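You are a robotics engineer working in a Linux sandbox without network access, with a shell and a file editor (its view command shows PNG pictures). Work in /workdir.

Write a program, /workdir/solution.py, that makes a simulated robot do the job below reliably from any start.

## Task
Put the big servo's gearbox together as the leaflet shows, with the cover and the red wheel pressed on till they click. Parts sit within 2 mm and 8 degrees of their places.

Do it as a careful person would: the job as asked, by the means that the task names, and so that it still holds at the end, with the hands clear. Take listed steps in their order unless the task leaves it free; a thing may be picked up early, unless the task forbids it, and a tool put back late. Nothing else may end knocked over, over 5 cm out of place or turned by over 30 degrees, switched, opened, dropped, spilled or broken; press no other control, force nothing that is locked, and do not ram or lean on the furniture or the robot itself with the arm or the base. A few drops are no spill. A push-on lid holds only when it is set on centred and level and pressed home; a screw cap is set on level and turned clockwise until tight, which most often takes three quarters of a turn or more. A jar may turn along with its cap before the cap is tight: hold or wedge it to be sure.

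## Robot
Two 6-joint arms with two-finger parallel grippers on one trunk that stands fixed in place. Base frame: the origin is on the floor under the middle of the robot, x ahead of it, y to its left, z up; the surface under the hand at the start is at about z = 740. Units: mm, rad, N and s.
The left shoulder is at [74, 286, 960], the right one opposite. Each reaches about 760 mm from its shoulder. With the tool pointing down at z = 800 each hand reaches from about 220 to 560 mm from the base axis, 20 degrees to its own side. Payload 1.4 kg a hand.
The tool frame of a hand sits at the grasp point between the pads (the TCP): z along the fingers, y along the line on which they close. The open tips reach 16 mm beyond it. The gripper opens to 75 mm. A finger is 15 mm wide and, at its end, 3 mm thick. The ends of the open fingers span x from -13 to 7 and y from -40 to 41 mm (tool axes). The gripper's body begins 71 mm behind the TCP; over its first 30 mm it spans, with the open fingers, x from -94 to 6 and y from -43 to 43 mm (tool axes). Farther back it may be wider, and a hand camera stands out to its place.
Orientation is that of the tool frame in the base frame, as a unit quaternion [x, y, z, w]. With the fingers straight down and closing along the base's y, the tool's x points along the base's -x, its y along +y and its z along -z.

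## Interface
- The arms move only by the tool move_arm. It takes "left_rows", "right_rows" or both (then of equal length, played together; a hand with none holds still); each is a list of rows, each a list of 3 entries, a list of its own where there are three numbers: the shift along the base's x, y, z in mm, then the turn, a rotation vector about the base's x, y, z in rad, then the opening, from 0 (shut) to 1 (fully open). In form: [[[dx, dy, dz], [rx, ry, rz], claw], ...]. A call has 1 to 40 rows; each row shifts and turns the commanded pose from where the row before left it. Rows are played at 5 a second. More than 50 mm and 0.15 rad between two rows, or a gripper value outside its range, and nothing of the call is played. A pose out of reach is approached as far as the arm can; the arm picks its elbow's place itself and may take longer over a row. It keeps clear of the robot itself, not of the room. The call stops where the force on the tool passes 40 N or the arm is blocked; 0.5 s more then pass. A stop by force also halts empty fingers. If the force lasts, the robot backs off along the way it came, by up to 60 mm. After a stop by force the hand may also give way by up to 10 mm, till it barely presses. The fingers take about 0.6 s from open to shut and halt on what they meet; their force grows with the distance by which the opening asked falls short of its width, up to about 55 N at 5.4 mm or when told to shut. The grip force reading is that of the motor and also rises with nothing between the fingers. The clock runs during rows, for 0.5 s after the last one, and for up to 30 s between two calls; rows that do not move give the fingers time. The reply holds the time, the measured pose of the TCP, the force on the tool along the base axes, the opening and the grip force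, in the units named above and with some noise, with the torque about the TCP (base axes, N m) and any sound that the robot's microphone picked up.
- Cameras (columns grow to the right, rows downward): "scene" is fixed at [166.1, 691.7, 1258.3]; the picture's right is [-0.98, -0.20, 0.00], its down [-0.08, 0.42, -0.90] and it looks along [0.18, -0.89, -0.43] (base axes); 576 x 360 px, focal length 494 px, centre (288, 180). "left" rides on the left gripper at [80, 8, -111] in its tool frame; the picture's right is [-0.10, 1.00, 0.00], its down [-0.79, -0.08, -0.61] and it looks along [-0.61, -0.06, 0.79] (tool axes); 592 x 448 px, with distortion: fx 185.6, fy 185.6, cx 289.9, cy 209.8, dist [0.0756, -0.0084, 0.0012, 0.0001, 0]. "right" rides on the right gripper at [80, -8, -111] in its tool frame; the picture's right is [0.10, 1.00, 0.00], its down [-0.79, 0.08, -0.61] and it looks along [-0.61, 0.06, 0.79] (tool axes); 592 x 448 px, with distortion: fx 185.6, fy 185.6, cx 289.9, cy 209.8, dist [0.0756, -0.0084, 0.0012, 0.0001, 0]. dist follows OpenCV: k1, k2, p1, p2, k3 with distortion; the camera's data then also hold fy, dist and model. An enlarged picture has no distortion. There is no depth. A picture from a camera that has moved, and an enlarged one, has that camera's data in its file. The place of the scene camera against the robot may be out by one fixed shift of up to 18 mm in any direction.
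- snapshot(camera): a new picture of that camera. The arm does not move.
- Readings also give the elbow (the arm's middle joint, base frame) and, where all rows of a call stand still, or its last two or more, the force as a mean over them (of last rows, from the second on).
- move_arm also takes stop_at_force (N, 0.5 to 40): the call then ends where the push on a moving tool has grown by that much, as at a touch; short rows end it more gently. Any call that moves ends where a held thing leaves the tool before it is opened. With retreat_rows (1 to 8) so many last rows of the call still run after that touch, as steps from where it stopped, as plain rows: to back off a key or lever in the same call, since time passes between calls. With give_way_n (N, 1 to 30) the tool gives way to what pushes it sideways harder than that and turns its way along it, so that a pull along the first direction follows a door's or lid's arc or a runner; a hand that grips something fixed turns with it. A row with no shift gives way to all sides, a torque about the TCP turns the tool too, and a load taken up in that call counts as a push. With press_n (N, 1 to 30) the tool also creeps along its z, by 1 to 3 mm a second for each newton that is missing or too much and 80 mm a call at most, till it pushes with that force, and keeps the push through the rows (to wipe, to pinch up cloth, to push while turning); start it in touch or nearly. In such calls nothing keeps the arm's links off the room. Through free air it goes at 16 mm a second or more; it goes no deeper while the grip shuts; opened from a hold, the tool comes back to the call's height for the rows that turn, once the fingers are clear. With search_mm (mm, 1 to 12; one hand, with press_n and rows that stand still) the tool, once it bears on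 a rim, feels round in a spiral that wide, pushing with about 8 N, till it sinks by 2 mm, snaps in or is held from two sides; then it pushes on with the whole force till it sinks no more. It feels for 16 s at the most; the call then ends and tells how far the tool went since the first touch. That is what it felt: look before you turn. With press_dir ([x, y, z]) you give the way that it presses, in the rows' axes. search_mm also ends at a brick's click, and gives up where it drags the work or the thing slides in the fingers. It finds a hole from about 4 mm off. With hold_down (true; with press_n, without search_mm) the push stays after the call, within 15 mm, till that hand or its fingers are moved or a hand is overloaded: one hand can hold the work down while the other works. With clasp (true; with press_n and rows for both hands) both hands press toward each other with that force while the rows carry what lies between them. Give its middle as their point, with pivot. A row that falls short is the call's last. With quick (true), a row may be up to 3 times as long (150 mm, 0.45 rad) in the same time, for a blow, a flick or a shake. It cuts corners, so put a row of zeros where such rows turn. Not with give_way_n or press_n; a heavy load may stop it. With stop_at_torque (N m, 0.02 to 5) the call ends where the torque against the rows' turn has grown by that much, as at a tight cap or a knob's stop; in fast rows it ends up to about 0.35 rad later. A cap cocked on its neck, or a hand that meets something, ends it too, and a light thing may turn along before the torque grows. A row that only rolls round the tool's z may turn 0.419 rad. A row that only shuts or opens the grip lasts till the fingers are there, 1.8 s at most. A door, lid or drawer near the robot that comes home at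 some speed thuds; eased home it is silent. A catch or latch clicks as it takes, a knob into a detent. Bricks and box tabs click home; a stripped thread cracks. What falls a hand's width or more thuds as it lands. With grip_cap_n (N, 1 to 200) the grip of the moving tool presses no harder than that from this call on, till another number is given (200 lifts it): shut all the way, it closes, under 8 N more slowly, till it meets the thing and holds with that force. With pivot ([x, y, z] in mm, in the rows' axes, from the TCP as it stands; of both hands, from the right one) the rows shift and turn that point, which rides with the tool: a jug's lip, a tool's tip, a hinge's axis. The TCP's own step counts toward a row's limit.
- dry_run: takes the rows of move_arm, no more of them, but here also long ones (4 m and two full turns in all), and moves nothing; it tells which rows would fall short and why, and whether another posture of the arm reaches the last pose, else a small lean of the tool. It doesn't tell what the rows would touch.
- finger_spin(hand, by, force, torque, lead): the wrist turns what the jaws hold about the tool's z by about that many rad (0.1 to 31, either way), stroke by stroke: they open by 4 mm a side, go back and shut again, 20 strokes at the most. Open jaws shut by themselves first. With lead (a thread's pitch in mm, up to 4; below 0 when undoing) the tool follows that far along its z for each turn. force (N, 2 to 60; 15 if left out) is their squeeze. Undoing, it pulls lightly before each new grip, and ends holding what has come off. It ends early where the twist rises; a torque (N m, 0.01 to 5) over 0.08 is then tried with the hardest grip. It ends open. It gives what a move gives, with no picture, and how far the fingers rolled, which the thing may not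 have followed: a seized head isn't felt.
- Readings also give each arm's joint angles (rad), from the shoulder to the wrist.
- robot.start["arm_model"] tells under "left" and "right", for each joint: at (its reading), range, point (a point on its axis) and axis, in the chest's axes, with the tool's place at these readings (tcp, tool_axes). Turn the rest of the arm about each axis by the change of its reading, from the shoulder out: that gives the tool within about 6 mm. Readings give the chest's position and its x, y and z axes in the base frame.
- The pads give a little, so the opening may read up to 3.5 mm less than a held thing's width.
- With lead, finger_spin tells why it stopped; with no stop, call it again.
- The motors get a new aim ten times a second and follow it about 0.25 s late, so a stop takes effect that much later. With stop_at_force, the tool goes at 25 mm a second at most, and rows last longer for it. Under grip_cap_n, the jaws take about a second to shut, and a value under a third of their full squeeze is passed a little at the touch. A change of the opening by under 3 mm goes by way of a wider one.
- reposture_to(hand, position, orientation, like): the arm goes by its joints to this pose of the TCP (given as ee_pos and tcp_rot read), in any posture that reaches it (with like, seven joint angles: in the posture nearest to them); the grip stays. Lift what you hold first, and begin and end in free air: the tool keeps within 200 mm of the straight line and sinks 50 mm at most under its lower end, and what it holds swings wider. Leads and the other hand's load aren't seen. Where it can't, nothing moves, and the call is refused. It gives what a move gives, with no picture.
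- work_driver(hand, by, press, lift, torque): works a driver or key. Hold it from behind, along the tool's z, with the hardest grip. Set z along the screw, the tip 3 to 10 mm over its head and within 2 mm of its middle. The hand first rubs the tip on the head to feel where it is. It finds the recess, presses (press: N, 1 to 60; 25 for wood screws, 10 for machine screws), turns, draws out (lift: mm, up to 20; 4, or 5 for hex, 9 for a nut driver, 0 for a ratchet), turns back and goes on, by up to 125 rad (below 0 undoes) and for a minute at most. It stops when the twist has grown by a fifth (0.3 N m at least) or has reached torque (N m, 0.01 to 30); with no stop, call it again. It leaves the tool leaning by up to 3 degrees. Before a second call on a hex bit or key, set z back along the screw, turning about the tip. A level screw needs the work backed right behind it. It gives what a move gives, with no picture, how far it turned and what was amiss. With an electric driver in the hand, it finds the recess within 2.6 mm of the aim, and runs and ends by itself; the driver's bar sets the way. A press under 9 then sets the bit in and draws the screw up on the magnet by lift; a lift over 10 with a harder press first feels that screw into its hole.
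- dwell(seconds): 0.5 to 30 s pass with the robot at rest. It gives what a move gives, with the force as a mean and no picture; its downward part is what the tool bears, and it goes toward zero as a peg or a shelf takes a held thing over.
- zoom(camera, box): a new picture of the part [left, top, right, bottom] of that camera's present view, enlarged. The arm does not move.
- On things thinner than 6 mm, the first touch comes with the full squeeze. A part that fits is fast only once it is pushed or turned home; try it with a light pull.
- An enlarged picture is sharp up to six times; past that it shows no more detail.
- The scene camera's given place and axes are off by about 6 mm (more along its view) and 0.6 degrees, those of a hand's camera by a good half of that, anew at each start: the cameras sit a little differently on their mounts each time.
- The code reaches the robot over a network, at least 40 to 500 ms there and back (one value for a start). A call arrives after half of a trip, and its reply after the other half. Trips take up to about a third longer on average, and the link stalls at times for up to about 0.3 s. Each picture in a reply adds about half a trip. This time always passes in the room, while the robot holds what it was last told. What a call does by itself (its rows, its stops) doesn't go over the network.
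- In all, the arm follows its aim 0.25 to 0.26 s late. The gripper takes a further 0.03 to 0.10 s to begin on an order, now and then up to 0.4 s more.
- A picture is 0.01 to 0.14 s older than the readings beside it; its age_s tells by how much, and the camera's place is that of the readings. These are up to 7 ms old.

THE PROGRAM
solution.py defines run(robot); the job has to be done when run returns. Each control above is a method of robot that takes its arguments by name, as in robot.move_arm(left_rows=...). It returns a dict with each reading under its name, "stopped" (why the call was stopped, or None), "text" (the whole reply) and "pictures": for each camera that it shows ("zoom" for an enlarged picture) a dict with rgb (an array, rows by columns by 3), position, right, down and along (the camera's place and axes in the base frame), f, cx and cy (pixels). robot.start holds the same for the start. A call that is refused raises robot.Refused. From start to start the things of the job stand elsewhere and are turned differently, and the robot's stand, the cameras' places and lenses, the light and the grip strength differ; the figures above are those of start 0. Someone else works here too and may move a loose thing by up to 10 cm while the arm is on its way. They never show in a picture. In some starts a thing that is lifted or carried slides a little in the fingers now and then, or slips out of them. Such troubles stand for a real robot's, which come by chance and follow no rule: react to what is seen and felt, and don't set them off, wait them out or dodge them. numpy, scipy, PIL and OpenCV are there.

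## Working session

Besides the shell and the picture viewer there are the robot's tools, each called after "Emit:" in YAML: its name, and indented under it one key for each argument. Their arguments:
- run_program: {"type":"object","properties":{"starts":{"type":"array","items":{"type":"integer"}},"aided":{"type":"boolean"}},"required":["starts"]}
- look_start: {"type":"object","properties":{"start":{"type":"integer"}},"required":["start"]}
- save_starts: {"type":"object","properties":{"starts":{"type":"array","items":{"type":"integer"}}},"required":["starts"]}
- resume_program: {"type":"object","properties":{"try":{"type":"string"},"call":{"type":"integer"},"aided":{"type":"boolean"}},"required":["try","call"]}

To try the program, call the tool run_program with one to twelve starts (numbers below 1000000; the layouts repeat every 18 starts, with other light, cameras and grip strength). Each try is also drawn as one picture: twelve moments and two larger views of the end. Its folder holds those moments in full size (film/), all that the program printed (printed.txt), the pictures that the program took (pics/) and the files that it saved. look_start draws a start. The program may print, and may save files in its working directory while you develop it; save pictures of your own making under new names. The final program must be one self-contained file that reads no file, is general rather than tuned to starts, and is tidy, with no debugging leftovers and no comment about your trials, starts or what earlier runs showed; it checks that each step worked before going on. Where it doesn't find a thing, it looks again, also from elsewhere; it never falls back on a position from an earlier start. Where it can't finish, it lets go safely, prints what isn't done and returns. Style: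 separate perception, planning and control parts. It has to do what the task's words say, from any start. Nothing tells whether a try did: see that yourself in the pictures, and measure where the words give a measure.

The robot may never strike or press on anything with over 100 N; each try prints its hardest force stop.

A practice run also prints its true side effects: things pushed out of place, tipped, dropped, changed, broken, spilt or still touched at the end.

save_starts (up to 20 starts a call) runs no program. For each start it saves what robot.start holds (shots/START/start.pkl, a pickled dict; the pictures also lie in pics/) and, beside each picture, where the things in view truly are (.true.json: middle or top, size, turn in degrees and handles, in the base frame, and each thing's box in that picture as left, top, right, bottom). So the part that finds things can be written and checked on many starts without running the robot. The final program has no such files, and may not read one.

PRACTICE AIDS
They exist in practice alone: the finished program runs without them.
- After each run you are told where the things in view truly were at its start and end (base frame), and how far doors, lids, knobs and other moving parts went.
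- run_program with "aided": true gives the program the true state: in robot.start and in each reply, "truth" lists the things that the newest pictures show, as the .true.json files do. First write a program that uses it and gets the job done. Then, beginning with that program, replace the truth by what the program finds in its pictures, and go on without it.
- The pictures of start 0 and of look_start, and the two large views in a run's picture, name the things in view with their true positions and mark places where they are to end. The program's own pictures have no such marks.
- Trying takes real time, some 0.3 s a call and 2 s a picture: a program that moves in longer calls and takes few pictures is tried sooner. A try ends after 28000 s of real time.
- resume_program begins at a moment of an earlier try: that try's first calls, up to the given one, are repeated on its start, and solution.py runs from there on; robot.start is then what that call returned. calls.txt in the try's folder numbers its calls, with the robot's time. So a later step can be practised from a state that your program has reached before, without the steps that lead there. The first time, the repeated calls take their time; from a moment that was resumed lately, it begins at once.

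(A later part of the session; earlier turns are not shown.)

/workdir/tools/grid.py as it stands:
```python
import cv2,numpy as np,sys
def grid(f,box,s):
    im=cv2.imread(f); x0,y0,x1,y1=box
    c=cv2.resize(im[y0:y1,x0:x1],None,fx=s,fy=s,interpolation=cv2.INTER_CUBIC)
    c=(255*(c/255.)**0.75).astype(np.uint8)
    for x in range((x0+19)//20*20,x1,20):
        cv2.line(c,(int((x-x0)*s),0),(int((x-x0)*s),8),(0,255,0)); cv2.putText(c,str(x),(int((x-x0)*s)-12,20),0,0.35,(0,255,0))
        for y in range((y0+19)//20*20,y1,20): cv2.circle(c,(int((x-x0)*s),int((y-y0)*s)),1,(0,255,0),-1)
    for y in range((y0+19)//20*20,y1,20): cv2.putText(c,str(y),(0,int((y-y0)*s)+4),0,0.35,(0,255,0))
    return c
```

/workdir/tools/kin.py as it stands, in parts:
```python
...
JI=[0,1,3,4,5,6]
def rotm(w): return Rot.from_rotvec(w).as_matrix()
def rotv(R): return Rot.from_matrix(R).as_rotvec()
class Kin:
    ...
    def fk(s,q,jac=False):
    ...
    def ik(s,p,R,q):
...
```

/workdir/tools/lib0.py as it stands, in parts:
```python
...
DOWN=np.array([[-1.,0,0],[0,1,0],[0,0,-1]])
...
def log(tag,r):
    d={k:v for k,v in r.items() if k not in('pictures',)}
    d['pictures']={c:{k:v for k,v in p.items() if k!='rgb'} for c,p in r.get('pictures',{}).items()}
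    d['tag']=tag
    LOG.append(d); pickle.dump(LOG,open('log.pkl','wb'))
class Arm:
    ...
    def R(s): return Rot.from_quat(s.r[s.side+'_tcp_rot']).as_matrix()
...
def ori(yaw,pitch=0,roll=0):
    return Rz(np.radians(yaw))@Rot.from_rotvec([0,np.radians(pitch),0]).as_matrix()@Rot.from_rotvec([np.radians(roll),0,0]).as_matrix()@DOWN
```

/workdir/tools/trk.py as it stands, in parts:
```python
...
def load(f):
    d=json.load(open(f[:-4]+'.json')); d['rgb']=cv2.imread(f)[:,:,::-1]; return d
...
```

```bash
cd /workdir; cat > tools/jlib.py <<'E'
class JArm:
    def __init__(s,robot,side):
        s.robot=robot; s.side=side; s.K=Kin(robot.start,side); s.r=robot.start; s.qc=s.K.at.copy(); s.claw=1.0
    def read(s):
        r=s.r; p=np.array(r[s.side+'_ee_pos']); R=Rot.from_quat(r[s.side+'_tcp_rot']).as_matrix(); q0=np.array(r[s.side+'_joint angles'])[JI]
        pp,RR,J,_,_=s.K.fk(q0,True); w=np.r_[[1/0.1]*3,[1/0.0008]*3]; A=np.vstack([J*w[:,None],np.eye(6)/0.001]); b=np.r_[np.r_[p-pp,rotv(R@RR.T)]*w,np.zeros(6)]
        return q0+np.linalg.lstsq(A,b,rcond=None)[0]
    def play(s,qs,tag='',claws=None,**kw):
        rows=[]; p,R=s.K.fk(s.qc)
        for i,q in enumerate(qs):
            p2,R2=s.K.fk(q); rows.append([(p2-p).tolist(),rotv(R2@R.T).tolist(),s.claw if claws is None else claws[i]]); p,R=p2,R2
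        s.r=s.robot.move_arm(**{s.side+'_rows':rows},**kw); s.qc=np.array(qs[-1]); s.claw=rows[-1][2]; s.q=s.read()
        s.r['qc']=s.qc; s.r['q']=s.q; s.r['side']=s.side; log(tag,s.r); return s.r
    def go(s,p,R,tag='go',hold=0,step=30,**kw):
        p0,R0=s.K.fk(s.qc); w=rotv(R@R0.T); n=int(max(1,np.ceil(np.linalg.norm(p-p0)/step),np.ceil(np.linalg.norm(w)/0.12))); q=s.qc; qs=[]
        for i in range(1,n+1):
            q=s.K.ik(p0+(np.array(p)-p0)*i/n,rotm(w*i/n)@R0,q); qs.append(q)
        assert (np.array(qs)>s.K.range[:,0]).all() and (np.array(qs)<s.K.range[:,1]).all(),qs
        return s.play(qs+[q]*hold,tag,**kw)
E
cat tools/lib0.py tools/kin.py tools/jlib.py > solution.py; cat >> solution.py <<'E'
def run(robot):
    L=JArm(robot,'left'); A=JArm(robot,'right')
    L.go([280,300,980],DOWN)
    A.go([385,-15,870],ori(30))
    db=np.array([5,25,22,13,12,12])*1e-3
    q0=A.qc.copy()
    def dither(q,n=16,a=1.6):
        A.play([q+db*a*(1-0.6*i/n)*(-1)**i for i in range(n)]+[q],'dither')
    for j in range(6):
        dither(q0)
        d=np.zeros(6); d[j]=db[j]/4
        for i in range(12): A.play([A.qc+d],'s%d+'%j)
        for i in range(16): A.play([A.qc-d],'s%d-'%j)
    for n in(1,2,4,8,16):
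      for sg in(1,-1):
        q=A.qc.copy(); t=q0+sg*db*np.array([3,1.8,2,3,3,3])*[1,1,-1,1,1,1]
        A.play([q+(t-q)*(i+1)/n for i in range(n)],'ramp%d'%n)
        A.play([t],'still')
E
```

```text
(no output)
```

Emit:
run_program:
  starts: [0,1]
  aided: true

```text
start 0: the program crashed; ended at 6 s after 3 calls; force stops 0; side effects: none; picture: runs/006_start0/film.png
truly, at the start (base frame, mm): nylon gear middle [366.0, -244.0, 746.0], turned -35.0 degrees; output gear middle [247.0, 86.0, 753.0], turned -68.0 degrees; gear cover middle [244.0, -28.0, 751.0], turned 28.0 degrees; servo wheel middle [459.0, -116.0, 745.0], turned -132.0 degrees; new propeller middle [345.0, -350.0, 746.0], turned 0.0 degrees; spinner nut middle [280.0, -415.0, 755.0], turned -90.0 degrees; cracked propeller middle [215.0, -490.0, 746.0], turned -90.0 degrees; leaflet middle [659.0, -6.0, 873.0], turned -103.0 degrees
truly, at the end (base frame, mm): nylon gear middle [366.0, -244.0, 746.0], turned -35.0 degrees; output gear middle [247.0, 86.0, 753.0], turned -68.0 degrees; gear cover middle [244.0, -28.0, 751.0], turned 28.0 degrees; servo wheel middle [459.0, -116.0, 745.0], turned -132.0 degrees; leaflet middle [659.0, -6.0, 873.0], turned -103.0 degrees; new propeller middle [345.0, -350.0, 746.0], turned 0.0 degrees; spinner nut middle [280.0, -415.0, 755.0], turned -90.0 degrees
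Traceback (most recent call last):
  File "solution.py", line 114, in run
    dither(q0)
    ~~~~~~^^^^
  File "solution.py", line 112, in dither
    A.play([q+db*a*(1-0.6*i/n)*(-1)**i for i in range(n)]+[q],'dither')
    ~~~~~~^^^^^^^^^^^^^^^^^^^^^^^^^^^^^^^^^^^^^^^^^^^^^^^^^^^^^^^^^^^^^
  File "solution.py", line 97, in play
    s.r=s.robot.move_arm(**{s.side+'_rows':rows},**kw); s.qc=np.array(qs[-1]); s.claw=rows[-1][2]; s.q=s.read()
        ~~~~~~~~~~~~~~~~^^^^^^^^^^^^^^^^^^^^^^^^^^^^^^
Refused: row 2 steps farther than a row can; nothing moved

start 1: the program crashed; ended at 4 s after 3 calls; force stops 0; side effects: none; picture: runs/006_start1/film.png
truly, at the start (base frame, mm): nylon gear middle [364.0, 137.0, 746.0], turned -130.0 degrees; output gear middle [253.0, 131.0, 753.0], turned -154.0 degrees; gear cover middle [343.0, -61.0, 751.0], turned 88.0 degrees; servo wheel middle [475.0, -87.0, 745.0], turned 116.0 degrees; new propeller middle [395.0, -250.0, 746.0], turned 0.0 degrees; spinner nut middle [330.0, -315.0, 755.0], turned -90.0 degrees; leaflet middle [654.0, 98.0, 873.0], turned -87.0 degrees; cracked propeller middle [265.0, -390.0, 746.0], turned -90.0 degrees
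truly, at the end (base frame, mm): nylon gear middle [364.0, 137.0, 746.0], turned -130.0 degrees; output gear middle [253.0, 131.0, 753.0], turned -154.0 degrees; gear cover middle [343.0, -61.0, 751.0], turned 88.0 degrees; servo wheel middle [475.0, -87.0, 745.0], turned 116.0 degrees; new propeller middle [395.0, -250.0, 746.0], turned 0.0 degrees; leaflet middle [654.0, 98.0, 873.0], turned -87.0 degrees; spinner nut middle [330.0, -315.0, 755.0], turned -90.0 degrees; cracked propeller middle [265.0, -390.0, 746.0], turned -90.0 degrees
Traceback (most recent call last):
  File "solution.py", line 114, in run
    dither(q0)
    ~~~~~~^^^^
  File "solution.py", line 112, in dither
    A.play([q+db*a*(1-0.6*i/n)*(-1)**i for i in range(n)]+[q],'dither')
    ~~~~~~^^^^^^^^^^^^^^^^^^^^^^^^^^^^^^^^^^^^^^^^^^^^^^^^^^^^^^^^^^^^^
  File "solution.py", line 97, in play
    s.r=s.robot.move_arm(**{s.side+'_rows':rows},**kw); s.qc=np.array(qs[-1]); s.claw=rows[-1][2]; s.q=s.read()
        ~~~~~~~~~~~~~~~~^^^^^^^^^^^^^^^^^^^^^^^^^^^^^^
Refused: row 2 steps farther than a row can; nothing moved
```

```bash
cd /workdir; cat > tools/an1.py <<'E'
import pickle,glob,sys,numpy as np
np.set_printoptions(precision=1,suppress=True,linewidth=250)
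for f in sys.argv[1:]:
    L=pickle.load(open(f+'/log.pkl','rb')); print(f)
    for j in range(6):
        for sg in'+-':
            X=[d for d in L if d['tag']=='s%d%s'%(j,sg)]
            print(j,sg,'e',np.array([(d['q']-d['qc'])[j]*1000 for d in X]))
    for d in L:
        if d['tag'][:2] in('di','ra','st'): print(d['tag'].ljust(7),(d['q']-d['qc'])*1000)
E
ls runs; python3 tools/an1.py runs/006* runs/007*
```

```text
002_start0
003_start0
004_start0
005_start0
006_start0
006_start1
runs/006_start0
0 + e []
0 - e []
1 + e []
1 - e []
2 + e []
2 - e []
3 + e []
3 - e []
4 + e []
4 - e []
5 + e []
5 - e []
runs/006_start1
0 + e []
0 - e []
1 + e []
1 - e []
2 + e []
2 - e []
3 + e []
3 - e []
4 + e []
4 - e []
5 + e []
5 - e []Traceback (most recent call last):
  File "/workdir/tools/an1.py", line 4, in <module>
    L=pickle.load(open(f+'/log.pkl','rb')); print(f)
                  ~~~~^^^^^^^^^^^^^^^^^^^
FileNotFoundError: [Errno 2] No such file or directory: 'runs/007*/log.pkl'
```

```bash
cd /workdir; sed -i 's/q+db\*a\*(1-0.6/q+db*[1,1,-1,1,1,1]*a*(1-0.6/' solution.py
```

```text
(no output)
```

Emit:
run_program:
  starts: [0,1]
  aided: true

```text
start 0: the program ran to its end; ended at 257 s after 196 calls; force stops 0; side effects: none; picture: runs/007_start0/film.png
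truly, at the start (base frame, mm): nylon gear middle [366.0, -244.0, 746.0], turned -35.0 degrees; output gear middle [247.0, 86.0, 753.0], turned -68.0 degrees; gear cover middle [244.0, -28.0, 751.0], turned 28.0 degrees; servo wheel middle [459.0, -116.0, 745.0], turned -132.0 degrees; new propeller middle [345.0, -350.0, 746.0], turned 0.0 degrees; spinner nut middle [280.0, -415.0, 755.0], turned -90.0 degrees; cracked propeller middle [215.0, -490.0, 746.0], turned -90.0 degrees; leaflet middle [659.0, -6.0, 873.0], turned -103.0 degrees
truly, at the end (base frame, mm): nylon gear middle [366.0, -244.0, 746.0], turned -35.0 degrees; output gear middle [247.0, 86.0, 753.0], turned -68.0 degrees; gear cover middle [244.0, -28.0, 751.0], turned 28.0 degrees; servo wheel middle [459.0, -116.0, 745.0], turned -132.0 degrees; leaflet middle [659.0, -6.0, 873.0], turned -103.0 degrees; new propeller middle [345.0, -350.0, 746.0], turned 0.0 degrees; spinner nut middle [280.0, -415.0, 755.0], turned -90.0 degrees

start 1: the program ran to its end; ended at 183 s after 196 calls; force stops 0; side effects: none; picture: runs/007_start1/film.png
truly, at the start (base frame, mm): nylon gear middle [364.0, 137.0, 746.0], turned -130.0 degrees; output gear middle [253.0, 131.0, 753.0], turned -154.0 degrees; gear cover middle [343.0, -61.0, 751.0], turned 88.0 degrees; servo wheel middle [475.0, -87.0, 745.0], turned 116.0 degrees; new propeller middle [395.0, -250.0, 746.0], turned 0.0 degrees; spinner nut middle [330.0, -315.0, 755.0], turned -90.0 degrees; leaflet middle [654.0, 98.0, 873.0], turned -87.0 degrees; cracked propeller middle [265.0, -390.0, 746.0], turned -90.0 degrees
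truly, at the end (base frame, mm): nylon gear middle [364.0, 137.0, 746.0], turned -130.0 degrees; output gear middle [253.0, 131.0, 753.0], turned -154.0 degrees; gear cover middle [343.0, -61.0, 751.0], turned 88.0 degrees; servo wheel middle [475.0, -87.0, 745.0], turned 116.0 degrees; new propeller middle [395.0, -250.0, 746.0], turned 0.0 degrees; leaflet middle [654.0, 98.0, 873.0], turned -87.0 degrees; spinner nut middle [330.0, -315.0, 755.0], turned -90.0 degrees; cracked propeller middle [265.0, -390.0, 746.0], turned -90.0 degrees
```

```bash
cd /workdir; python3 tools/an1.py runs/007*
```

```text
runs/007_start0
0 + e [-4.4 -4.8 -5.5 -6.2 -7.3 -6.7 -7.4 -6.5 -7.4 -7.  -7.2 -8. ]
0 - e [-6.6 -5.2 -4.3 -2.7 -2.4 -1.2  0.1  0.8  0.6 -0.1  1.   1.8  2.7  3.7  3.2  4.1]
1 + e [-11.5 -17.  -23.1 -28.6 -26.6 -32.7 -28.7 -16.2 -21.4 -28.2 -25.5 -28.3]
1 - e [-19.1 -12.8  -6.7  -1.2   5.2  10.8  16.8  22.6  28.   31.7  35.6  30.3  35.7  41.2  40.4  33.7]
2 + e [  0.6  -5.2  -6.6 -10.4 -10.6 -15.4  -6.6 -10.9 -16.6  -9.4 -14.1 -15.1]
2 - e [-9.7 -2.8  2.6  8.6 12.8 15.8 12.7 12.7  6.9 12.1  9.6 13.  10.8 15.1  8.2 14.2]
3 + e [ -5.   -8.3 -12.8 -16.1  -1.4  -4.8  -7.9  -7.4 -10.7 -14.3 -18.  -10.5]
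3 - e [-7.7 -6.1 -2.8  1.1  2.6  5.8  8.2 11.   7.5  9.1 12.5 11.1 14.2  8.9 10.7  6.9]
4 + e [ -4.2  -7.   -8.6 -12.3 -14.7 -17.1 -13.5 -15.9 -18.7 -16.1 -16.6 -15. ]
4 - e [-10.1  -7.1  -5.1  -2.4   0.7   3.6   4.8   7.7  10.3   8.2   9.5  12.5  14.6  10.8  12.5  15.6]
5 + e [ -1.4  -4.5  -7.4  -9.3 -12.  -15.  -15.8 -19.5 -22.5 -21.6 -17.8 -18.3]
5 - e [-14.4 -11.4  -8.6  -7.2  -4.1  -1.4   1.4   4.1   7.1   9.9   9.3  12.   11.   11.4  14.3   9.5]
dither  [-3.7 -6.9 10.4 -4.9 -5.6  6.6]
dither  [ 0.2 -5.7  7.1 -2.7 -1.8  5.9]
dither  [-1.2  5.4  5.4 -1.9 -1.5  4.5]
dither  [-0.1  4.1  5.3 -3.2 -1.   3.8]
dither  [-1.2  2.5 -2.1  0.7 -1.3  2.4]
dither  [-2.4  1.8  5.6  0.7  4.3  1.6]
ramp1   [ -8.4 -26.4  18.  -20.8 -14.3 -20.8]
still   [ -7.9 -24.9  18.1 -14.3 -11.6 -16.8]
ramp1   [  6.3  43.8 -11.6  22.4  23.   20.5]
still   [  4.7  30.3 -10.8   8.4  15.1  11.5]
ramp2   [ -4.  -28.8  28.2 -22.5 -14.8 -16.9]
still   [ -3.8 -21.2  10.8  -8.1 -11.1 -13.9]
ramp2   [ 1.8 34.  -1.5 15.1 17.4 15.8]
still   [ 1.  24.1 -1.4  1.2 10.4  7.6]
ramp4   [ -9.1 -20.9  12.3  -9.7 -18.9 -19.7]
still   [ -8.4 -19.4  11.4  -6.6 -13.  -11.7]
ramp4   [  3.5  39.8 -21.6  21.   14.7  11.9]
still   [  2.8  39.2 -21.   17.2  11.4   8.7]
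ramp8   [ -7.7 -31.5  33.9 -21.8 -15.  -16.7]
still   [ -7.6 -31.6  32.7 -20.6 -13.  -14.4]
ramp8   [  4.   36.4 -16.4  13.5  12.9  12.6]
still   [  3.4  34.3 -13.8   8.8   9.3   9.1]
ramp16  [ -9.7 -20.2   9.6  -6.7 -15.5 -18.7]
still   [ -8.4 -20.1   9.2  -7.1 -13.4 -12.9]
ramp16  [  5.9  36.  -15.9  15.2  15.9   7.9]
still   [  2.6  35.5 -15.6  14.9   9.9   6.7]
runs/007_start1
0 + e [ 1.4  0.7 -0.6 -0.4 -1.5 -1.6 -2.4 -3.4 -3.6 -4.4 -5.3 -6. ]
0 - e [-4.9 -3.7 -2.8 -2.9 -2.4 -1.7 -0.5 -0.1 -0.3  0.9  1.6  2.7  3.5  4.5  5.7  6.7]
1 + e [-11.2 -17.7 -22.4 -26.8 -26.5 -29.  -30.2 -29.3 -30.1 -26.3 -20.8 -23.4]
1 - e [-15.5  -8.1  -2.2   3.2   9.8  15.6  21.8  28.2  33.2  38.6  36.9  40.   44.3  47.2  50.1  45.2]
2 + e [ -7.2  -1.6  -5.3  -5.1  -8.7  -4.2 -12.1  -6.7 -15.1  -5.5  -4.8  -9. ]
2 - e [-0.9  4.9  9.3 16.1 18.   4.8  9.8 11.1 10.1 17.8 14.5 12.6 13.4 13.7  8.7  0.2]
3 + e [ -1.2  -5.2  -7.6  -9.9 -13.   -7.6  -8.1 -11.3 -14.1 -16.  -10.2 -13.1]
3 - e [-10.1  -6.9  -4.2  -1.4   1.6   4.3   7.7  10.9  11.1  12.7  10.3  12.3  15.6  16.8  20.1   8.9]
4 + e [  1.8  -2.3  -3.4  -6.4  -9.4 -11.1 -14.1 -17.1 -16.6 -15.1 -18.1 -21. ]
4 - e [-18.  -14.8 -12.   -9.2  -8.4  -5.2  -1.7  -1.3   1.8   4.9   7.9   9.7  12.7  15.4  16.5  19.3]
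5 + e [ -1.9  -4.9  -7.9  -8.8 -11.8 -14.7 -11.7 -14.7 -11.5 -13.9 -16.9 -13.7]
5 - e [-10.6  -6.6  -4.9  -1.9   1.2   2.4   5.4   8.4  11.5   8.5  10.6   9.6   9.6  11.4  10.3  13.3]
dither  [ 2.6 -7.4 -1.6  4.1  7.3  4.3]
dither  [ 1.3 -5.6  2.6  1.5  5.4  3.2]
dither  [ 1.1 19.1 -2.5 -0.3  5.7  3. ]
dither  [ 0.2 15.2 -6.6  1.5  6.2  2.5]
dither  [-0.5 12.4  4.2 -5.   3.2  1.3]
dither  [-0.7 10.8 -2.  -2.5  6.4  1.2]
ramp1   [ -9.5 -30.7  15.  -22.3 -20.4 -19. ]
still   [ -8.5 -23.4  14.7 -16.6 -17.9 -15.3]
ramp1   [  5.8  51.  -20.2  29.1  22.8  19.5]
still   [  1.   41.1 -21.5  19.6  11.7   9.3]
ramp2   [ -9.6 -34.7  26.1 -27.1 -24.8 -20.2]
still   [ -8.7 -29.7  24.8 -20.5 -18.  -11.9]
ramp2   [  8.3  41.2 -10.3  19.4  22.7  16.4]
still   [ 6.  32.2 -8.7 11.2 15.8  7.7]
ramp4   [ -8.1 -24.   23.8 -20.7 -20.2 -19.2]
still   [ -7.7 -24.4  23.4 -17.1 -15.9 -14.7]
ramp4   [  4.1  36.6 -12.4  14.8  14.9  12.3]
still   [  4.   35.2 -11.5  11.3  10.4   8. ]
ramp8   [ -9.7 -18.4   4.6 -11.2 -18.9 -14.8]
still   [ -9.2 -18.6   4.8 -11.4 -16.3 -12.5]
ramp8   [  3.9  36.8 -13.6  15.5  14.9  14.5]
still   [  4.4  36.7 -13.4  14.8  12.9  12.5]
ramp16  [-10.1 -21.4   8.4 -14.3 -19.7 -17. ]
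still   [-10.1 -21.    7.9 -13.9 -19.7 -17. ]
ramp16  [  5.9  46.9 -24.1  19.4  15.4  11.8]
still   [  5.4  46.9 -24.3  19.9  13.2  11.5]
```

```bash
cd /workdir; python3 - <<'E'
import pickle,glob,sys,numpy as np
sys.path.insert(0,'tools'); from kin import *
np.set_printoptions(precision=1,suppress=True,linewidth=250)
st=pickle.load(open('shots/0/start.pkl','rb')); K=Kin(st,'right')
L=pickle.load(open('runs/007_start0/log.pkl','rb')); q0=L[1]['qc']
for d in L:
    if d['tag'][:2] in('s2','st'):
        J=K.fk(d['q'],True)[2].copy(); J[:3]/=1000
        print(d['tag'].ljust(5),'e',(d['q']-d['qc'])*1000,'q',(d['q']-q0)*1000,'rd',(np.array(d['right_joint angles'])[JI]-q0)*1000,'F',d['right_wrist_force'],d['right_ft_torque'],d.get('right_mean force',''))
E
```

```text
s2+   e [-0.6  4.9  0.6 -2.8 -1.4  3.4] q [-0.6  4.9  6.1 -2.8 -1.4  3.4] rd [ 0.6  5.1  5.7 -3.4 -1.8  4.3] F [0.1, 1.1, 0.4] [0.01, 0.01, -0.01] 
s2+   e [-1.5  5.1 -5.2 -3.  -1.7  4.4] q [-1.5  5.1  5.8 -3.  -1.7  4.4] rd [-1.4  5.1  5.7 -3.4 -1.8  4.3] F [1.7, 2.0, 0.5] [0.02, 0.0, 0.0] 
s2+   e [-2.1  5.8 -6.6 -1.8 -2.   4. ] q [-2.1  5.8  9.9 -1.8 -2.   4. ] rd [-1.4  6.1 10.7 -1.4 -1.8  4.3] F [1.3, 1.4, -0.3] [-0.02, -0.03, -0.05] 
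s2+   e [ -0.8   5.3 -10.4  -0.7  -0.7   3.2] q [-0.8  5.3 11.6 -0.7 -0.7  3.2] rd [ 0.6  6.1 10.7 -1.4 -1.8  4.3] F [1.4, 1.6, 0.6] [-0.01, -0.03, -0.03] 
s2+   e [ -0.2   5.4 -10.6  -1.3  -1.3   3.7] q [-0.2  5.4 16.9 -1.3 -1.3  3.7] rd [ 0.6  6.1 17.7 -1.4 -1.8  4.3] F [1.7, 1.2, -0.3] [0.0, 0.03, -0.06] 
s2+   e [  0.5   5.6 -15.4   0.1  -0.3   4.1] q [ 0.5  5.6 17.6  0.1 -0.3  4.1] rd [ 0.6  6.1 17.7  0.6 -1.8  4.3] F [1.6, 0.4, -0.1] [0.02, -0.04, -0.03] 
s2+   e [ 0.3  4.8 -6.6 -1.3 -1.2  4. ] q [ 0.3  4.8 31.9 -1.3 -1.2  4. ] rd [ 0.6  5.1 31.7 -1.4 -1.8  4.3] F [3.1, 1.5, 0.2] [0.01, 0.01, 0.02] 
s2+   e [ -1.1   5.  -10.9   0.1  -2.2   3.1] q [-1.1  5.  33.1  0.1 -2.2  3.1] rd [-1.4  6.1 32.7 -1.4 -1.8  4.3] F [0.8, 1.2, 0.0] [-0.01, -0.01, -0.06] 
s2+   e [ -0.2   5.4 -16.6   0.9  -2.2   3.7] q [-0.2  5.4 32.9  0.9 -2.2  3.7] rd [ 0.6  6.1 32.7  0.6 -1.8  4.3] F [1.5, 0.8, 0.5] [0.01, -0.03, 0.01] 
s2+   e [-0.3  5.8 -9.4 -1.3 -1.4  3.6] q [-0.3  5.8 45.6 -1.3 -1.4  3.6] rd [ 0.6  6.1 45.7 -1.4 -1.8  4.3] F [2.0, 0.4, 0.2] [0.0, 0.03, 0.02] 
s2+   e [ -1.7   5.6 -14.1   0.3  -2.8   3.9] q [-1.7  5.6 46.4  0.3 -2.8  3.9] rd [-1.4  6.1 46.7  0.6 -3.8  4.3] F [1.9, 1.0, 0.4] [0.01, 0.0, 0.01] 
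s2+   e [  0.1   5.7 -15.1   0.5  -2.    3.8] q [ 0.1  5.7 50.9  0.5 -2.   3.8] rd [ 0.6  6.1 50.7  0.6 -1.8  4.3] F [2.4, 1.4, 0.6] [0.05, 0.01, -0.02] 
s2-   e [-0.7  5.7 -9.7  0.5 -1.8  3.3] q [-0.7  5.7 50.8  0.5 -1.8  3.3] rd [ 0.6  6.1 50.7  0.6 -1.8  4.3] F [1.8, 1.0, 0.4] [0.01, 0.0, -0.02] 
s2-   e [-0.8  5.2 -2.8  1.1 -1.4  4.5] q [-0.8  5.2 52.2  1.1 -1.4  4.5] rd [ 0.6  6.1 52.7  0.6 -1.8  4.3] F [-0.5, 0.2, -1.0] [0.0, -0.01, 0.01] 
s2-   e [-0.6  5.4  2.6  0.6 -2.3  3.3] q [-0.6  5.4 52.1  0.6 -2.3  3.3] rd [ 0.6  6.1 52.7  0.6 -1.8  4.3] F [-0.8, 0.7, -0.6] [0.0, 0.01, 0.03] 
s2-   e [-1.8  4.6  8.6 -1.4 -3.1  3.8] q [-1.8  4.6 52.6 -1.4 -3.1  3.8] rd [-1.4  5.1 52.7 -1.4 -1.8  4.3] F [0.6, 0.7, -0.8] [0.0, -0.03, 0.0] 
s2-   e [-0.9  5.2 12.8 -0.4 -1.7  3.1] q [-0.9  5.2 51.3 -0.4 -1.7  3.1] rd [ 0.6  5.1 50.7 -1.4 -1.8  4.3] F [-0.1, 0.6, -0.1] [0.0, 0.04, -0.02] 
s2-   e [-0.2  5.  15.8  0.8 -1.4  3.7] q [-0.2  5.  48.8  0.8 -1.4  3.7] rd [ 0.6  5.1 48.7  0.6 -1.8  4.3] F [-1.9, -2.1, -0.6] [0.01, 0.02, -0.02] 
s2-   e [-0.4  5.2 12.7  0.8 -1.5  3.5] q [-0.4  5.2 40.2  0.8 -1.5  3.5] rd [ 0.6  5.1 39.7  0.6 -1.8  4.3] F [-1.9, -2.8, -1.2] [0.03, -0.01, -0.08] 
s2-   e [-0.6  5.4 12.7  0.7 -1.5  3.4] q [-0.6  5.4 34.7  0.7 -1.5  3.4] rd [ 0.6  5.1 34.7  0.6 -1.8  4.3] F [-1.5, -2.1, -1.7] [0.02, 0.0, 0.02] 
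s2-   e [-0.6  4.9  6.9  1.4 -2.2  3.4] q [-0.6  4.9 23.4  1.4 -2.2  3.4] rd [ 0.6  5.1 22.7  0.6 -1.8  4.3] F [-2.4, -1.8, 0.0] [0.01, 0.02, -0.04] 
s2-   e [ 0.1  4.5 12.1 -1.  -1.3  3.8] q [ 0.1  4.5 23.1 -1.  -1.3  3.8] rd [ 0.6  5.1 22.7 -1.4 -1.8  4.3] F [-1.4, -0.8, 0.1] [-0.01, -0.01, 0.02] 
s2-   e [-0.2  4.8  9.6  0.8 -1.3  3.7] q [-0.2  4.8 15.1  0.8 -1.3  3.7] rd [ 0.6  5.1 15.7  0.6 -1.8  4.3] F [-1.9, -1.2, -1.0] [-0.01, -0.03, -0.02] 
s2-   e [-1.   4.8 13.  -1.5 -1.2  3.2] q [-1.   4.8 13.  -1.5 -1.2  3.2] rd [ 0.6  5.1 13.7 -1.4 -1.8  4.3] F [0.6, -0.7, -0.6] [-0.01, -0.01, -0.03] 
s2-   e [-0.9  4.4 10.8 -0.7 -1.9  3.2] q [-0.9  4.4  5.3 -0.7 -1.9  3.2] rd [ 0.6  5.1  5.7 -1.4 -1.8  4.3] F [-2.0, -0.6, 0.0] [0.01, -0.03, 0.02] 
s2-   e [-1.2  4.2 15.1 -1.  -1.   3. ] q [-1.2  4.2  4.1 -1.  -1.   3. ] rd [-1.4  5.1  3.7 -1.4 -1.8  4.3] F [-0.3, 0.1, -0.8] [0.0, 0.02, 0.02] 
s2-   e [-1.5  4.8  8.2 -0.3 -1.3  4.4] q [-1.5  4.8 -8.3 -0.3 -1.3  4.4] rd [-1.4  5.1 -8.3 -1.4 -1.8  4.3] F [-1.6, -1.0, -0.3] [-0.01, -0.02, 0.01] 
s2-   e [-1.5  4.2 14.2 -1.1 -0.8  4.4] q [-1.5  4.2 -7.8 -1.1 -0.8  4.4] rd [-1.4  5.1 -7.3 -1.4 -1.8  4.3] F [-1.8, -1.7, 0.0] [0.03, 0.02, -0.01] 
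still e [ -7.9 -24.9  18.1 -14.3 -11.6 -16.8] q [  7.1  20.1 -25.9  24.7  24.4  19.2] rd [  7.6  20.1 -26.3  24.6  24.2  19.3] F [-4.5, -3.0, -0.6] [0.06, -0.01, 0.06] [-3.1, -2.89, -0.72]
still e [  4.7  30.3 -10.8   8.4  15.1  11.5] q [-10.3 -14.7  33.2 -30.6 -20.9 -24.5] rd [-10.4 -14.9  32.7 -31.4 -20.8 -23.7] F [3.2, 2.5, -0.1] [-0.05, 0.02, -0.07] [3.3, 3.01, 0.02]
still e [ -3.8 -21.2  10.8  -8.1 -11.1 -13.9] q [ 11.2  23.8 -33.2  30.9  24.9  22.1] rd [ 10.6  24.1 -33.3  30.6  24.2  23.3] F [-4.4, -2.9, -0.6] [0.08, -0.04, 0.02] [-3.43, -3.69, -0.37]
still e [ 1.  24.1 -1.4  1.2 10.4  7.6] q [-14.  -20.9  42.6 -37.8 -25.6 -28.4] rd [-13.4 -21.9  41.7 -38.4 -25.8 -27.7] F [3.3, 3.1, 0.1] [-0.07, -0.02, -0.05] [3.11, 3.23, 0.14]
still e [ -8.4 -19.4  11.4  -6.6 -13.  -11.7] q [  6.6  25.6 -32.6  32.4  23.   24.3] rd [  7.6  26.1 -33.3  31.6  22.2  23.3] F [-3.3, -3.7, 0.1] [0.0, 0.05, 0.04] [-2.74, -3.04, -0.51]
still e [  2.8  39.2 -21.   17.2  11.4   8.7] q [-12.2  -5.8  23.  -21.8 -24.6 -27.3] rd [-12.4  -5.9  22.7 -22.4 -24.8 -27.7] F [2.7, 3.2, 0.2] [-0.04, -0.01, -0.07] [3.43, 3.27, 0.38]
still e [ -7.6 -31.6  32.7 -20.6 -13.  -14.4] q [  7.4  13.4 -11.3  18.4  23.   21.6] rd [  7.6  13.1 -12.3  17.6  22.2  21.3] F [-3.3, -2.8, -0.1] [0.03, -0.01, 0.04] [-3.44, -2.73, -0.41]
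still e [  3.4  34.3 -13.8   8.8   9.3   9.1] q [-11.6 -10.7  30.2 -30.2 -26.7 -26.9] rd [-10.4 -10.9  29.7 -29.4 -25.8 -27.7] F [2.8, 3.4, -0.8] [-0.04, 0.0, -0.03] [3.04, 2.69, 0.33]
still e [ -8.4 -20.1   9.2  -7.1 -13.4 -12.9] q [  6.6  24.9 -34.8  31.9  22.6  23.1] rd [  7.6  24.1 -35.3  31.6  22.2  23.3] F [-2.1, -1.7, 0.2] [0.03, 0.01, 0.03] [-2.02, -2.62, -0.08]
still e [  2.6  35.5 -15.6  14.9   9.9   6.7] q [-12.4  -9.5  28.4 -24.1 -26.1 -29.3] rd [-12.4  -8.9  27.7 -25.4 -25.8 -29.7] F [2.2, 3.2, -0.3] [-0.05, 0.02, -0.03] [3.16, 3.03, 0.26]
```

```bash
cd /workdir; cat tools/lib0.py tools/kin.py tools/jlib.py > solution.py; cat >> solution.py <<'E'
def run(robot):
    L=JArm(robot,'left'); A=JArm(robot,'right')
    L.go([280,300,980],DOWN)
    A.go([385,-15,870],ori(30))
    db=np.array([5,25,22,13,12,12])*1e-3
    q0=A.qc.copy(); p0,R0=A.K.fk(q0)
    def dither(q,n=16,a=1.6):
        A.play([q+db*[1,1,-1,1,1,1]*a*(1-0.6*i/n)*(-1)**i for i in range(n)]+[q],'dither')
    dither(q0)
    u=np.array([325,285,0])/np.hypot(325,285)
    for s in list(range(0,8))+list(range(8,-9,-1))+list(range(-8,1)):
        A.go(p0+u*s*0.25,R0,'rad%d'%s,hold=20)
    for j in(1,2,3,4):
      dither(q0)
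      for s in [0,1,2,3,4,3,2,1,0,-1,-2,-3,-4,0]:
        q=q0.copy(); q[j]+=s*db[j]/8; A.play([q]*20,'j%d_%d'%(j,s))
E
```

```text
(no output)
```

Emit:
run_program:
  starts: [0]
  aided: true

```text
start 0: the program ran to its end; ended at 479 s after 97 calls; force stops 0; side effects: none; picture: runs/008_start0/film.png
truly, at the start (base frame, mm): nylon gear middle [366.0, -244.0, 746.0], turned -35.0 degrees; output gear middle [247.0, 86.0, 753.0], turned -68.0 degrees; gear cover middle [244.0, -28.0, 751.0], turned 28.0 degrees; servo wheel middle [459.0, -116.0, 745.0], turned -132.0 degrees; new propeller middle [345.0, -350.0, 746.0], turned 0.0 degrees; spinner nut middle [280.0, -415.0, 755.0], turned -90.0 degrees; cracked propeller middle [215.0, -490.0, 746.0], turned -90.0 degrees; leaflet middle [659.0, -6.0, 873.0], turned -103.0 degrees
truly, at the end (base frame, mm): nylon gear middle [366.0, -244.0, 746.0], turned -35.0 degrees; output gear middle [247.0, 86.0, 753.0], turned -68.0 degrees; gear cover middle [244.0, -28.0, 751.0], turned 28.0 degrees; servo wheel middle [459.0, -116.0, 745.0], turned -132.0 degrees; leaflet middle [659.0, -6.0, 873.0], turned -103.0 degrees; new propeller middle [345.0, -350.0, 746.0], turned 0.0 degrees; spinner nut middle [280.0, -415.0, 755.0], turned -90.0 degrees
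```

```bash
cd /workdir; python3 - <<'E'
import pickle,glob,sys,numpy as np
np.set_printoptions(precision=1,suppress=True,linewidth=250)
L=pickle.load(open('runs/008_start0/log.pkl','rb')); q0=L[1]['qc']; u=np.array([325,285,0])/np.hypot(325,285); B=np.array([u,[-u[1],u[0],0],[0,0,1]])
for d in L[3:]:
    if 'right_mean force' in d: print(d['tag'].ljust(6),'e',(d['q']-d['qc'])*1000,'p',B@(np.array(d['right_ee_pos'])-[385,-15,870]),'F',*(B@d['right_mean force']).round(2))
E
```

```text
rad0   e [ -2.7 -16.2   8.8  -4.1  -5.1   7.2] p [ 0.2 -0.1  4.7] F -4.03 0.15 -0.59
rad1   e [ -2.7 -17.4  11.   -5.4  -5.1   7.2] p [ 0.4 -0.   4.7] F -2.23 0.07 -0.14
rad2   e [ -2.5 -17.7  11.9  -6.   -5.    6.1] p [ 0.5 -0.   4.6] F -2.07 -0.04 -0.27
rad3   e [ -2.6 -18.4  13.5  -6.7  -5.    6. ] p [ 0.6 -0.1  4.5] F -2.87 0.2 -0.27
rad4   e [ -2.9 -19.   15.1  -7.9  -5.2   5.9] p [ 0.8 -0.2  4.4] F -2.73 0.16 -0.35
rad5   e [ -1.9 -19.8  16.1  -8.6  -5.1   6.5] p [1.  0.3 4.5] F -3.98 0.15 -0.57
rad6   e [ -1.7 -20.4  16.7  -9.5  -4.7   6.6] p [1.3 0.3 4.6] F -3.55 0.06 -0.44
rad7   e [ -2.2 -20.9  17.4  -8.5  -4.7   6.3] p [1.3 0.1 4.7] F -4.04 0.06 -0.54
rad8   e [ -1.5 -21.6  17.7 -10.1  -4.3   6.7] p [1.9 0.3 4.9] F -3.98 0.1 -0.58
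rad7   e [ -1.6 -19.5  13.4  -8.6  -4.5   5.9] p [2.2 0.3 5. ] F -3.62 0.24 -0.56
rad6   e [ -1.2 -17.5   9.5  -7.7  -3.9   5. ] p [2.5 0.3 5. ] F -3.48 0.07 -0.41
rad5   e [ -2.2 -14.9   5.5  -6.2  -3.6   4.3] p [ 2.7 -0.2  4.8] F -2.91 0.05 -0.33
rad4   e [ -2.2 -13.2   2.7  -5.4  -3.6   4.3] p [ 2.9 -0.2  4.7] F -1.93 0.1 -0.16
rad3   e [ -2.2 -10.8  -0.7  -3.9  -3.6   4.3] p [ 2.9 -0.2  4.5] F -1.75 -0.02 0.03
rad2   e [-2.3 -8.8 -4.  -2.3 -3.6  4.3] p [ 2.9 -0.3  4.4] F -1.78 -0.02 0.11
rad1   e [-2.3 -7.2 -6.4 -1.4 -3.6  4.3] p [ 2.9 -0.3  4.3] F -0.86 -0.03 0.11
rad0   e [-2.2 -5.7 -8.7 -0.3 -3.6  4.4] p [ 2.9 -0.2  4.2] F -0.88 -0.0 0.07
rad-1  e [ -2.4  -3.8 -11.2   1.2  -4.3   5.5] p [ 2.8 -0.2  4. ] F -0.59 -0.12 0.18
rad-2  e [ -1.8  -2.6 -12.1   1.   -4.2   4.6] p [2.7 0.  3.7] F 1.2 0.03 0.58
rad-3  e [ -1.8   0.1 -14.5   2.9  -3.7   4.6] p [ 2.3 -0.1  3.2] F 1.02 -0.07 0.47
rad-4  e [ -1.8   1.  -15.3   3.5  -3.6   4.6] p [ 2.1 -0.1  3. ] F 0.8 -0.05 0.38
rad-5  e [ -0.7   2.2 -13.5   4.1  -3.3   5.3] p [1.  0.4 2.1] F 1.58 -0.04 0.59
rad-6  e [ -1.1   2.3 -10.5   5.4  -3.2   5.1] p [-0.3  0.3  1.5] F 2.36 -0.04 0.61
rad-7  e [ -1.2   3.4 -11.3   6.5  -3.7   4.7] p [-0.7  0.3  1.3] F 2.26 -0.04 0.52
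rad-8  e [ -1.    4.5 -12.5   7.4  -3.5   4.7] p [-0.9  0.3  1.1] F 2.06 0.04 0.52
rad-8  e [ -1.2   4.7 -10.9   7.4  -2.7   3.3] p [-1.3 -0.   0.7] F 1.92 -0.1 0.46
rad-7  e [-1.3  3.4 -7.8  6.4 -2.7  3.3] p [-1.6 -0.   0.5] F 1.62 -0.01 0.39
rad-6  e [-1.8  2.  -4.1  5.2 -3.4  3. ] p [-1.8 -0.1  0.3] F 0.9 -0.0 0.25
rad-5  e [-1.7  0.7 -1.4  4.  -3.4  3.1] p [-1.9 -0.1  0.2] F 0.78 0.04 0.3
rad-4  e [-1.6 -0.7  1.2  3.  -3.4  3.1] p [-2.   0.   0.2] F -0.88 -0.02 -0.17
rad-3  e [-1.6 -1.6  2.3  2.6 -3.4  3.1] p [-1.8  0.   0.3] F -0.82 -0.08 -0.04
rad-2  e [-1.6 -2.8  4.5  1.3 -3.4  3.2] p [-1.7  0.   0.3] F -0.67 -0.01 -0.09
rad-1  e [-1.4 -4.3  6.9 -0.5 -2.9  3.3] p [-1.6  0.   0.3] F -0.6 0.12 -0.09
rad0   e [-1.8 -5.7  9.4 -2.  -3.9  2.6] p [-1.5 -0.   0.3] F -0.68 0.04 -0.08
j1_0   e [-0.9 -5.   6.3 -1.9 -3.3  3.2] p [-0.7  0.2  0.7] F 0.36 -0.1 0.2
j1_1   e [-1.8 -7.8  6.4 -1.4 -4.1  4.2] p [-0.9  0.1  0.6] F 0.06 -0.0 0.09
j1_2   e [ -0.8 -11.2   7.3  -2.9  -3.3   3.2] p [-0.8  0.3  0.4] F 1.28 -0.15 0.33
j1_3   e [ -1.1 -13.2   7.2  -1.6  -2.7   3.1] p [-1.1  0.1  0. ] F -2.3 0.13 -0.11
j1_4   e [ -1.7 -15.4   6.8  -2.7  -3.1   4.2] p [-0.8 -0.1 -0.3] F -1.09 -0.01 0.31
j1_3   e [ -1.6 -11.5   6.1  -1.2  -1.7   4.4] p [-1.  -0.2 -0.4] F -1.54 0.06 0.1
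j1_2   e [-0.7 -8.1  4.8  0.1 -1.4  3.4] p [-1.   0.1 -0.2] F -3.75 0.06 -0.58
j1_1   e [-1.3 -5.2  4.6 -2.  -3.7  4.5] p [-0.6  0.2 -0.2] F -0.71 0.02 0.02
j1_0   e [-2.3 -2.1  4.2 -0.8 -2.9  3.9] p [-0.7 -0.3  0. ] F -1.73 0.24 -0.42
j1_-1  e [-0.   0.2  4.3 -2.9 -1.3  3. ] p [-0.2  0.3  0.2] F 0.82 -0.05 0.1
j1_-2  e [ 0.2  3.6  3.6 -1.3 -1.7  2. ] p [-0.4  0.5  0.3] F -0.31 -0.07 -0.27
j1_-3  e [ 0.1  7.   1.6  0.5 -1.7  1.9] p [-0.3  0.4  0.7] F -0.86 0.01 -0.56
j1_-4  e [-2.   8.8  2.7 -1.3 -3.   1.8] p [-0.1 -0.3  0.9] F 1.66 -0.1 0.14
j1_0   e [-2.5 -3.8  4.8 -2.4 -3.5  3.7] p [-0.3 -0.4  0.5] F 2.56 0.05 0.69
j2_0   e [-0.2 -3.4 12.3 -4.  -1.   3.7] p [-1.8  0.2 -1.3] F -1.22 -0.02 -0.45
j2_1   e [-1.2 -2.5  7.6 -2.9 -2.3  2.4] p [-1.7  0.  -1.2] F -1.8 0.17 -0.43
j2_2   e [-0.5 -2.7  4.9 -4.1 -1.7  2.7] p [-1.4  0.2 -1.2] F 0.07 -0.05 -0.08
j2_3   e [-0.5 -2.7  2.2 -4.1 -1.7  2.7] p [-1.4  0.2 -1.2] F 0.13 0.11 -0.03
j2_4   e [-0.9 -3.2  1.  -5.4 -1.8  2.5] p [-1.4  0.  -1.4] F 2.24 -0.04 0.55
j2_3   e [-0.7 -2.7  3.6 -4.3 -2.1  2.6] p [-1.7  0.2 -1.5] F 0.13 0.04 0.11
j2_2   e [-0.6 -3.1  7.  -4.6 -2.1  2.7] p [-1.8  0.2 -1.5] F -0.0 0.06 -0.11
j2_1   e [-1.  -2.9  9.2 -4.1 -2.3  2.5] p [-1.8  0.1 -1.4] F -1.2 0.19 -0.35
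j2_0   e [-0.9 -2.4  6.6 -2.1 -2.1  2.5] p [-1.   0.1 -0.5] F -3.56 0.01 -0.78
j2_-1  e [-1.  -2.8  8.7 -4.5 -1.1  2.4] p [-0.3 -0.2 -0.3] F -0.26 -0.02 -0.09
j2_-2  e [-1.3 -2.7 10.9 -4.1 -1.3  2.3] p [-0.2 -0.2 -0.2] F -1.42 0.26 -0.37
j2_-3  e [-0.4 -2.7 12.1 -3.2 -1.2  2.8] p [-0.   0.1  0.2] F -2.84 -0.02 -0.76
j2_-4  e [-2.  -2.1 12.7 -3.7 -2.2  1.8] p [ 0.7 -0.5  0.4] F -1.19 0.17 -0.46
j2_0   e [-0.8 -2.7  2.8 -4.3 -2.2  2.6] p [0.6 0.1 0.4] F 1.36 -0.07 0.23
j3_0   e [-1.8 -2.8  5.1 -3.3 -1.7  1.9] p [-0.3 -0.4  0. ] F -0.06 0.0 0.12
j3_1   e [-1.8 -2.8  5.1 -4.9 -1.7  1.9] p [-0.3 -0.4  0. ] F -0.14 0.02 -0.04
j3_2   e [-1.7 -2.8  5.  -6.6 -1.7  2. ] p [-0.2 -0.4  0. ] F -0.23 -0.01 0.01
j3_3   e [-1.7 -3.   5.5 -8.8 -1.2  2. ] p [-0.3 -0.4 -0.1] F 2.36 -0.09 0.43
j3_4   e [ -1.9  -3.4   6.9 -10.4  -1.7   1.9] p [-0.5 -0.5 -0.2] F 2.15 -0.1 0.47
j3_3   e [-1.9 -4.1  8.5 -9.2 -1.7  1.9] p [-0.8 -0.5 -0.3] F 2.07 0.06 0.31
j3_2   e [-0.8 -3.9  8.9 -6.8 -2.2  2.6] p [-1.1  0.1 -0.4] F 1.82 -0.06 0.29
j3_1   e [-0.8 -4.   9.5 -5.5 -2.2  2.5] p [-1.2  0.1 -0.5] F 0.94 -0.02 0.17
j3_0   e [-1.4 -3.7  9.4 -3.6 -2.3  2.2] p [-1.3 -0.1 -0.6] F -0.32 0.09 -0.03
j3_-1  e [-1.5 -3.8  9.2 -1.9 -2.3  2.1] p [-1.2 -0.1 -0.5] F -0.26 0.05 -0.11
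j3_-2  e [-1.3 -3.9  9.  -0.3 -2.3  2.2] p [-1.1 -0.1 -0.4] F -2.67 0.01 -0.63
j3_-3  e [-1.1 -3.4  7.   1.8 -1.8  2.4] p [-0.8 -0.1 -0.2] F -2.24 0.18 -0.46
j3_-4  e [-1.2 -3.8  5.8  4.1 -1.8  2.3] p [-0.6 -0.1  0.3] F -2.17 -0.06 -0.41
j3_0   e [ 0.3 -4.2  5.6 -2.8 -1.2  2. ] p [-0.5  0.4  0.5] F -0.6 -0.21 -0.16
j4_0   e [-1.1 -2.6  9.  -3.2 -1.5  2.3] p [-1.3 -0.2 -0.9] F -2.39 -0.03 -0.68
j4_1   e [-1.6 -2.7  8.4 -4.5 -3.8  2.1] p [-0.8 -0.2 -0.8] F -2.27 -0.06 -0.65
j4_2   e [-1.3 -2.5  7.  -4.4 -4.8  2.2] p [-0.6 -0.2 -0.6] F -2.13 0.09 -0.36
j4_3   e [-2.9 -2.1  5.3 -3.9 -5.9  1.2] p [-0.2 -1.  -0.4] F -2.42 0.08 -0.73
j4_4   e [-1.5 -1.8  3.8 -4.1 -5.4  2.1] p [ 0.2 -0.7 -0.2] F -1.9 0.17 -0.39
j4_3   e [-0.8 -2.2  3.7 -3.8 -3.7  2.5] p [ 0.2 -0.4  0. ] F -1.0 0.05 -0.32
j4_2   e [-2.1 -2.4  3.7 -4.8 -3.6  1.8] p [ 0.4 -0.8  0. ] F 0.76 -0.01 0.26
j4_1   e [-0.6 -2.2  3.8 -4.9 -2.   1.4] p [ 0.4 -0.2 -0.1] F 0.91 -0.04 0.03
j4_0   e [-0.7 -2.9  5.1 -5.4 -0.5  1.4] p [ 0.2 -0.2 -0.1] F 0.87 -0.05 0.18
j4_-1  e [-0.6 -2.4  4.1 -3.9  0.5  1.5] p [ 0.1 -0.1  0. ] F -0.68 0.03 -0.32
j4_-2  e [-0.4 -2.4  4.1 -4.7  2.5  1.6] p [ 0.2 -0.1 -0.1] F 0.07 -0.14 0.05
j4_-3  e [ 0.2 -2.1  3.9 -4.2  3.3  2. ] p [ 0.2  0.4 -0.1] F -1.6 -0.06 -0.53
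j4_-4  e [-1.9 -1.3  2.  -3.   2.4  1.9] p [ 0.4 -0.2  0. ] F -2.36 0.11 -0.53
j4_0   e [-1.1 -1.7  1.6 -4.5 -0.8  2.4] p [ 0.9 -0.2  0.2] F -0.19 0.03 -0.04
```

```bash
cd /workdir; python3 - <<'E'
import sys; sys.path.insert(0,'tools')
from grid import *
P='runs/005_start0/pics/%s_zoom.png'
a=[grid(P%'047',(220,80,440,300),2.6),grid(P%'052',(210,100,430,320),2.6),grid(P%'042',(200,120,420,340),2.6)]
b=[grid(P%'059',(145,50,365,270),2.6),grid(P%'064',(155,50,375,270),2.6),grid('runs/002_start0/pics/007_zoom.png',(160,240,270,350),5.2)]
cv2.imwrite('view/a.png',np.vstack([np.hstack(a),np.hstack(b)]))
E
```

```text
(no output)
```

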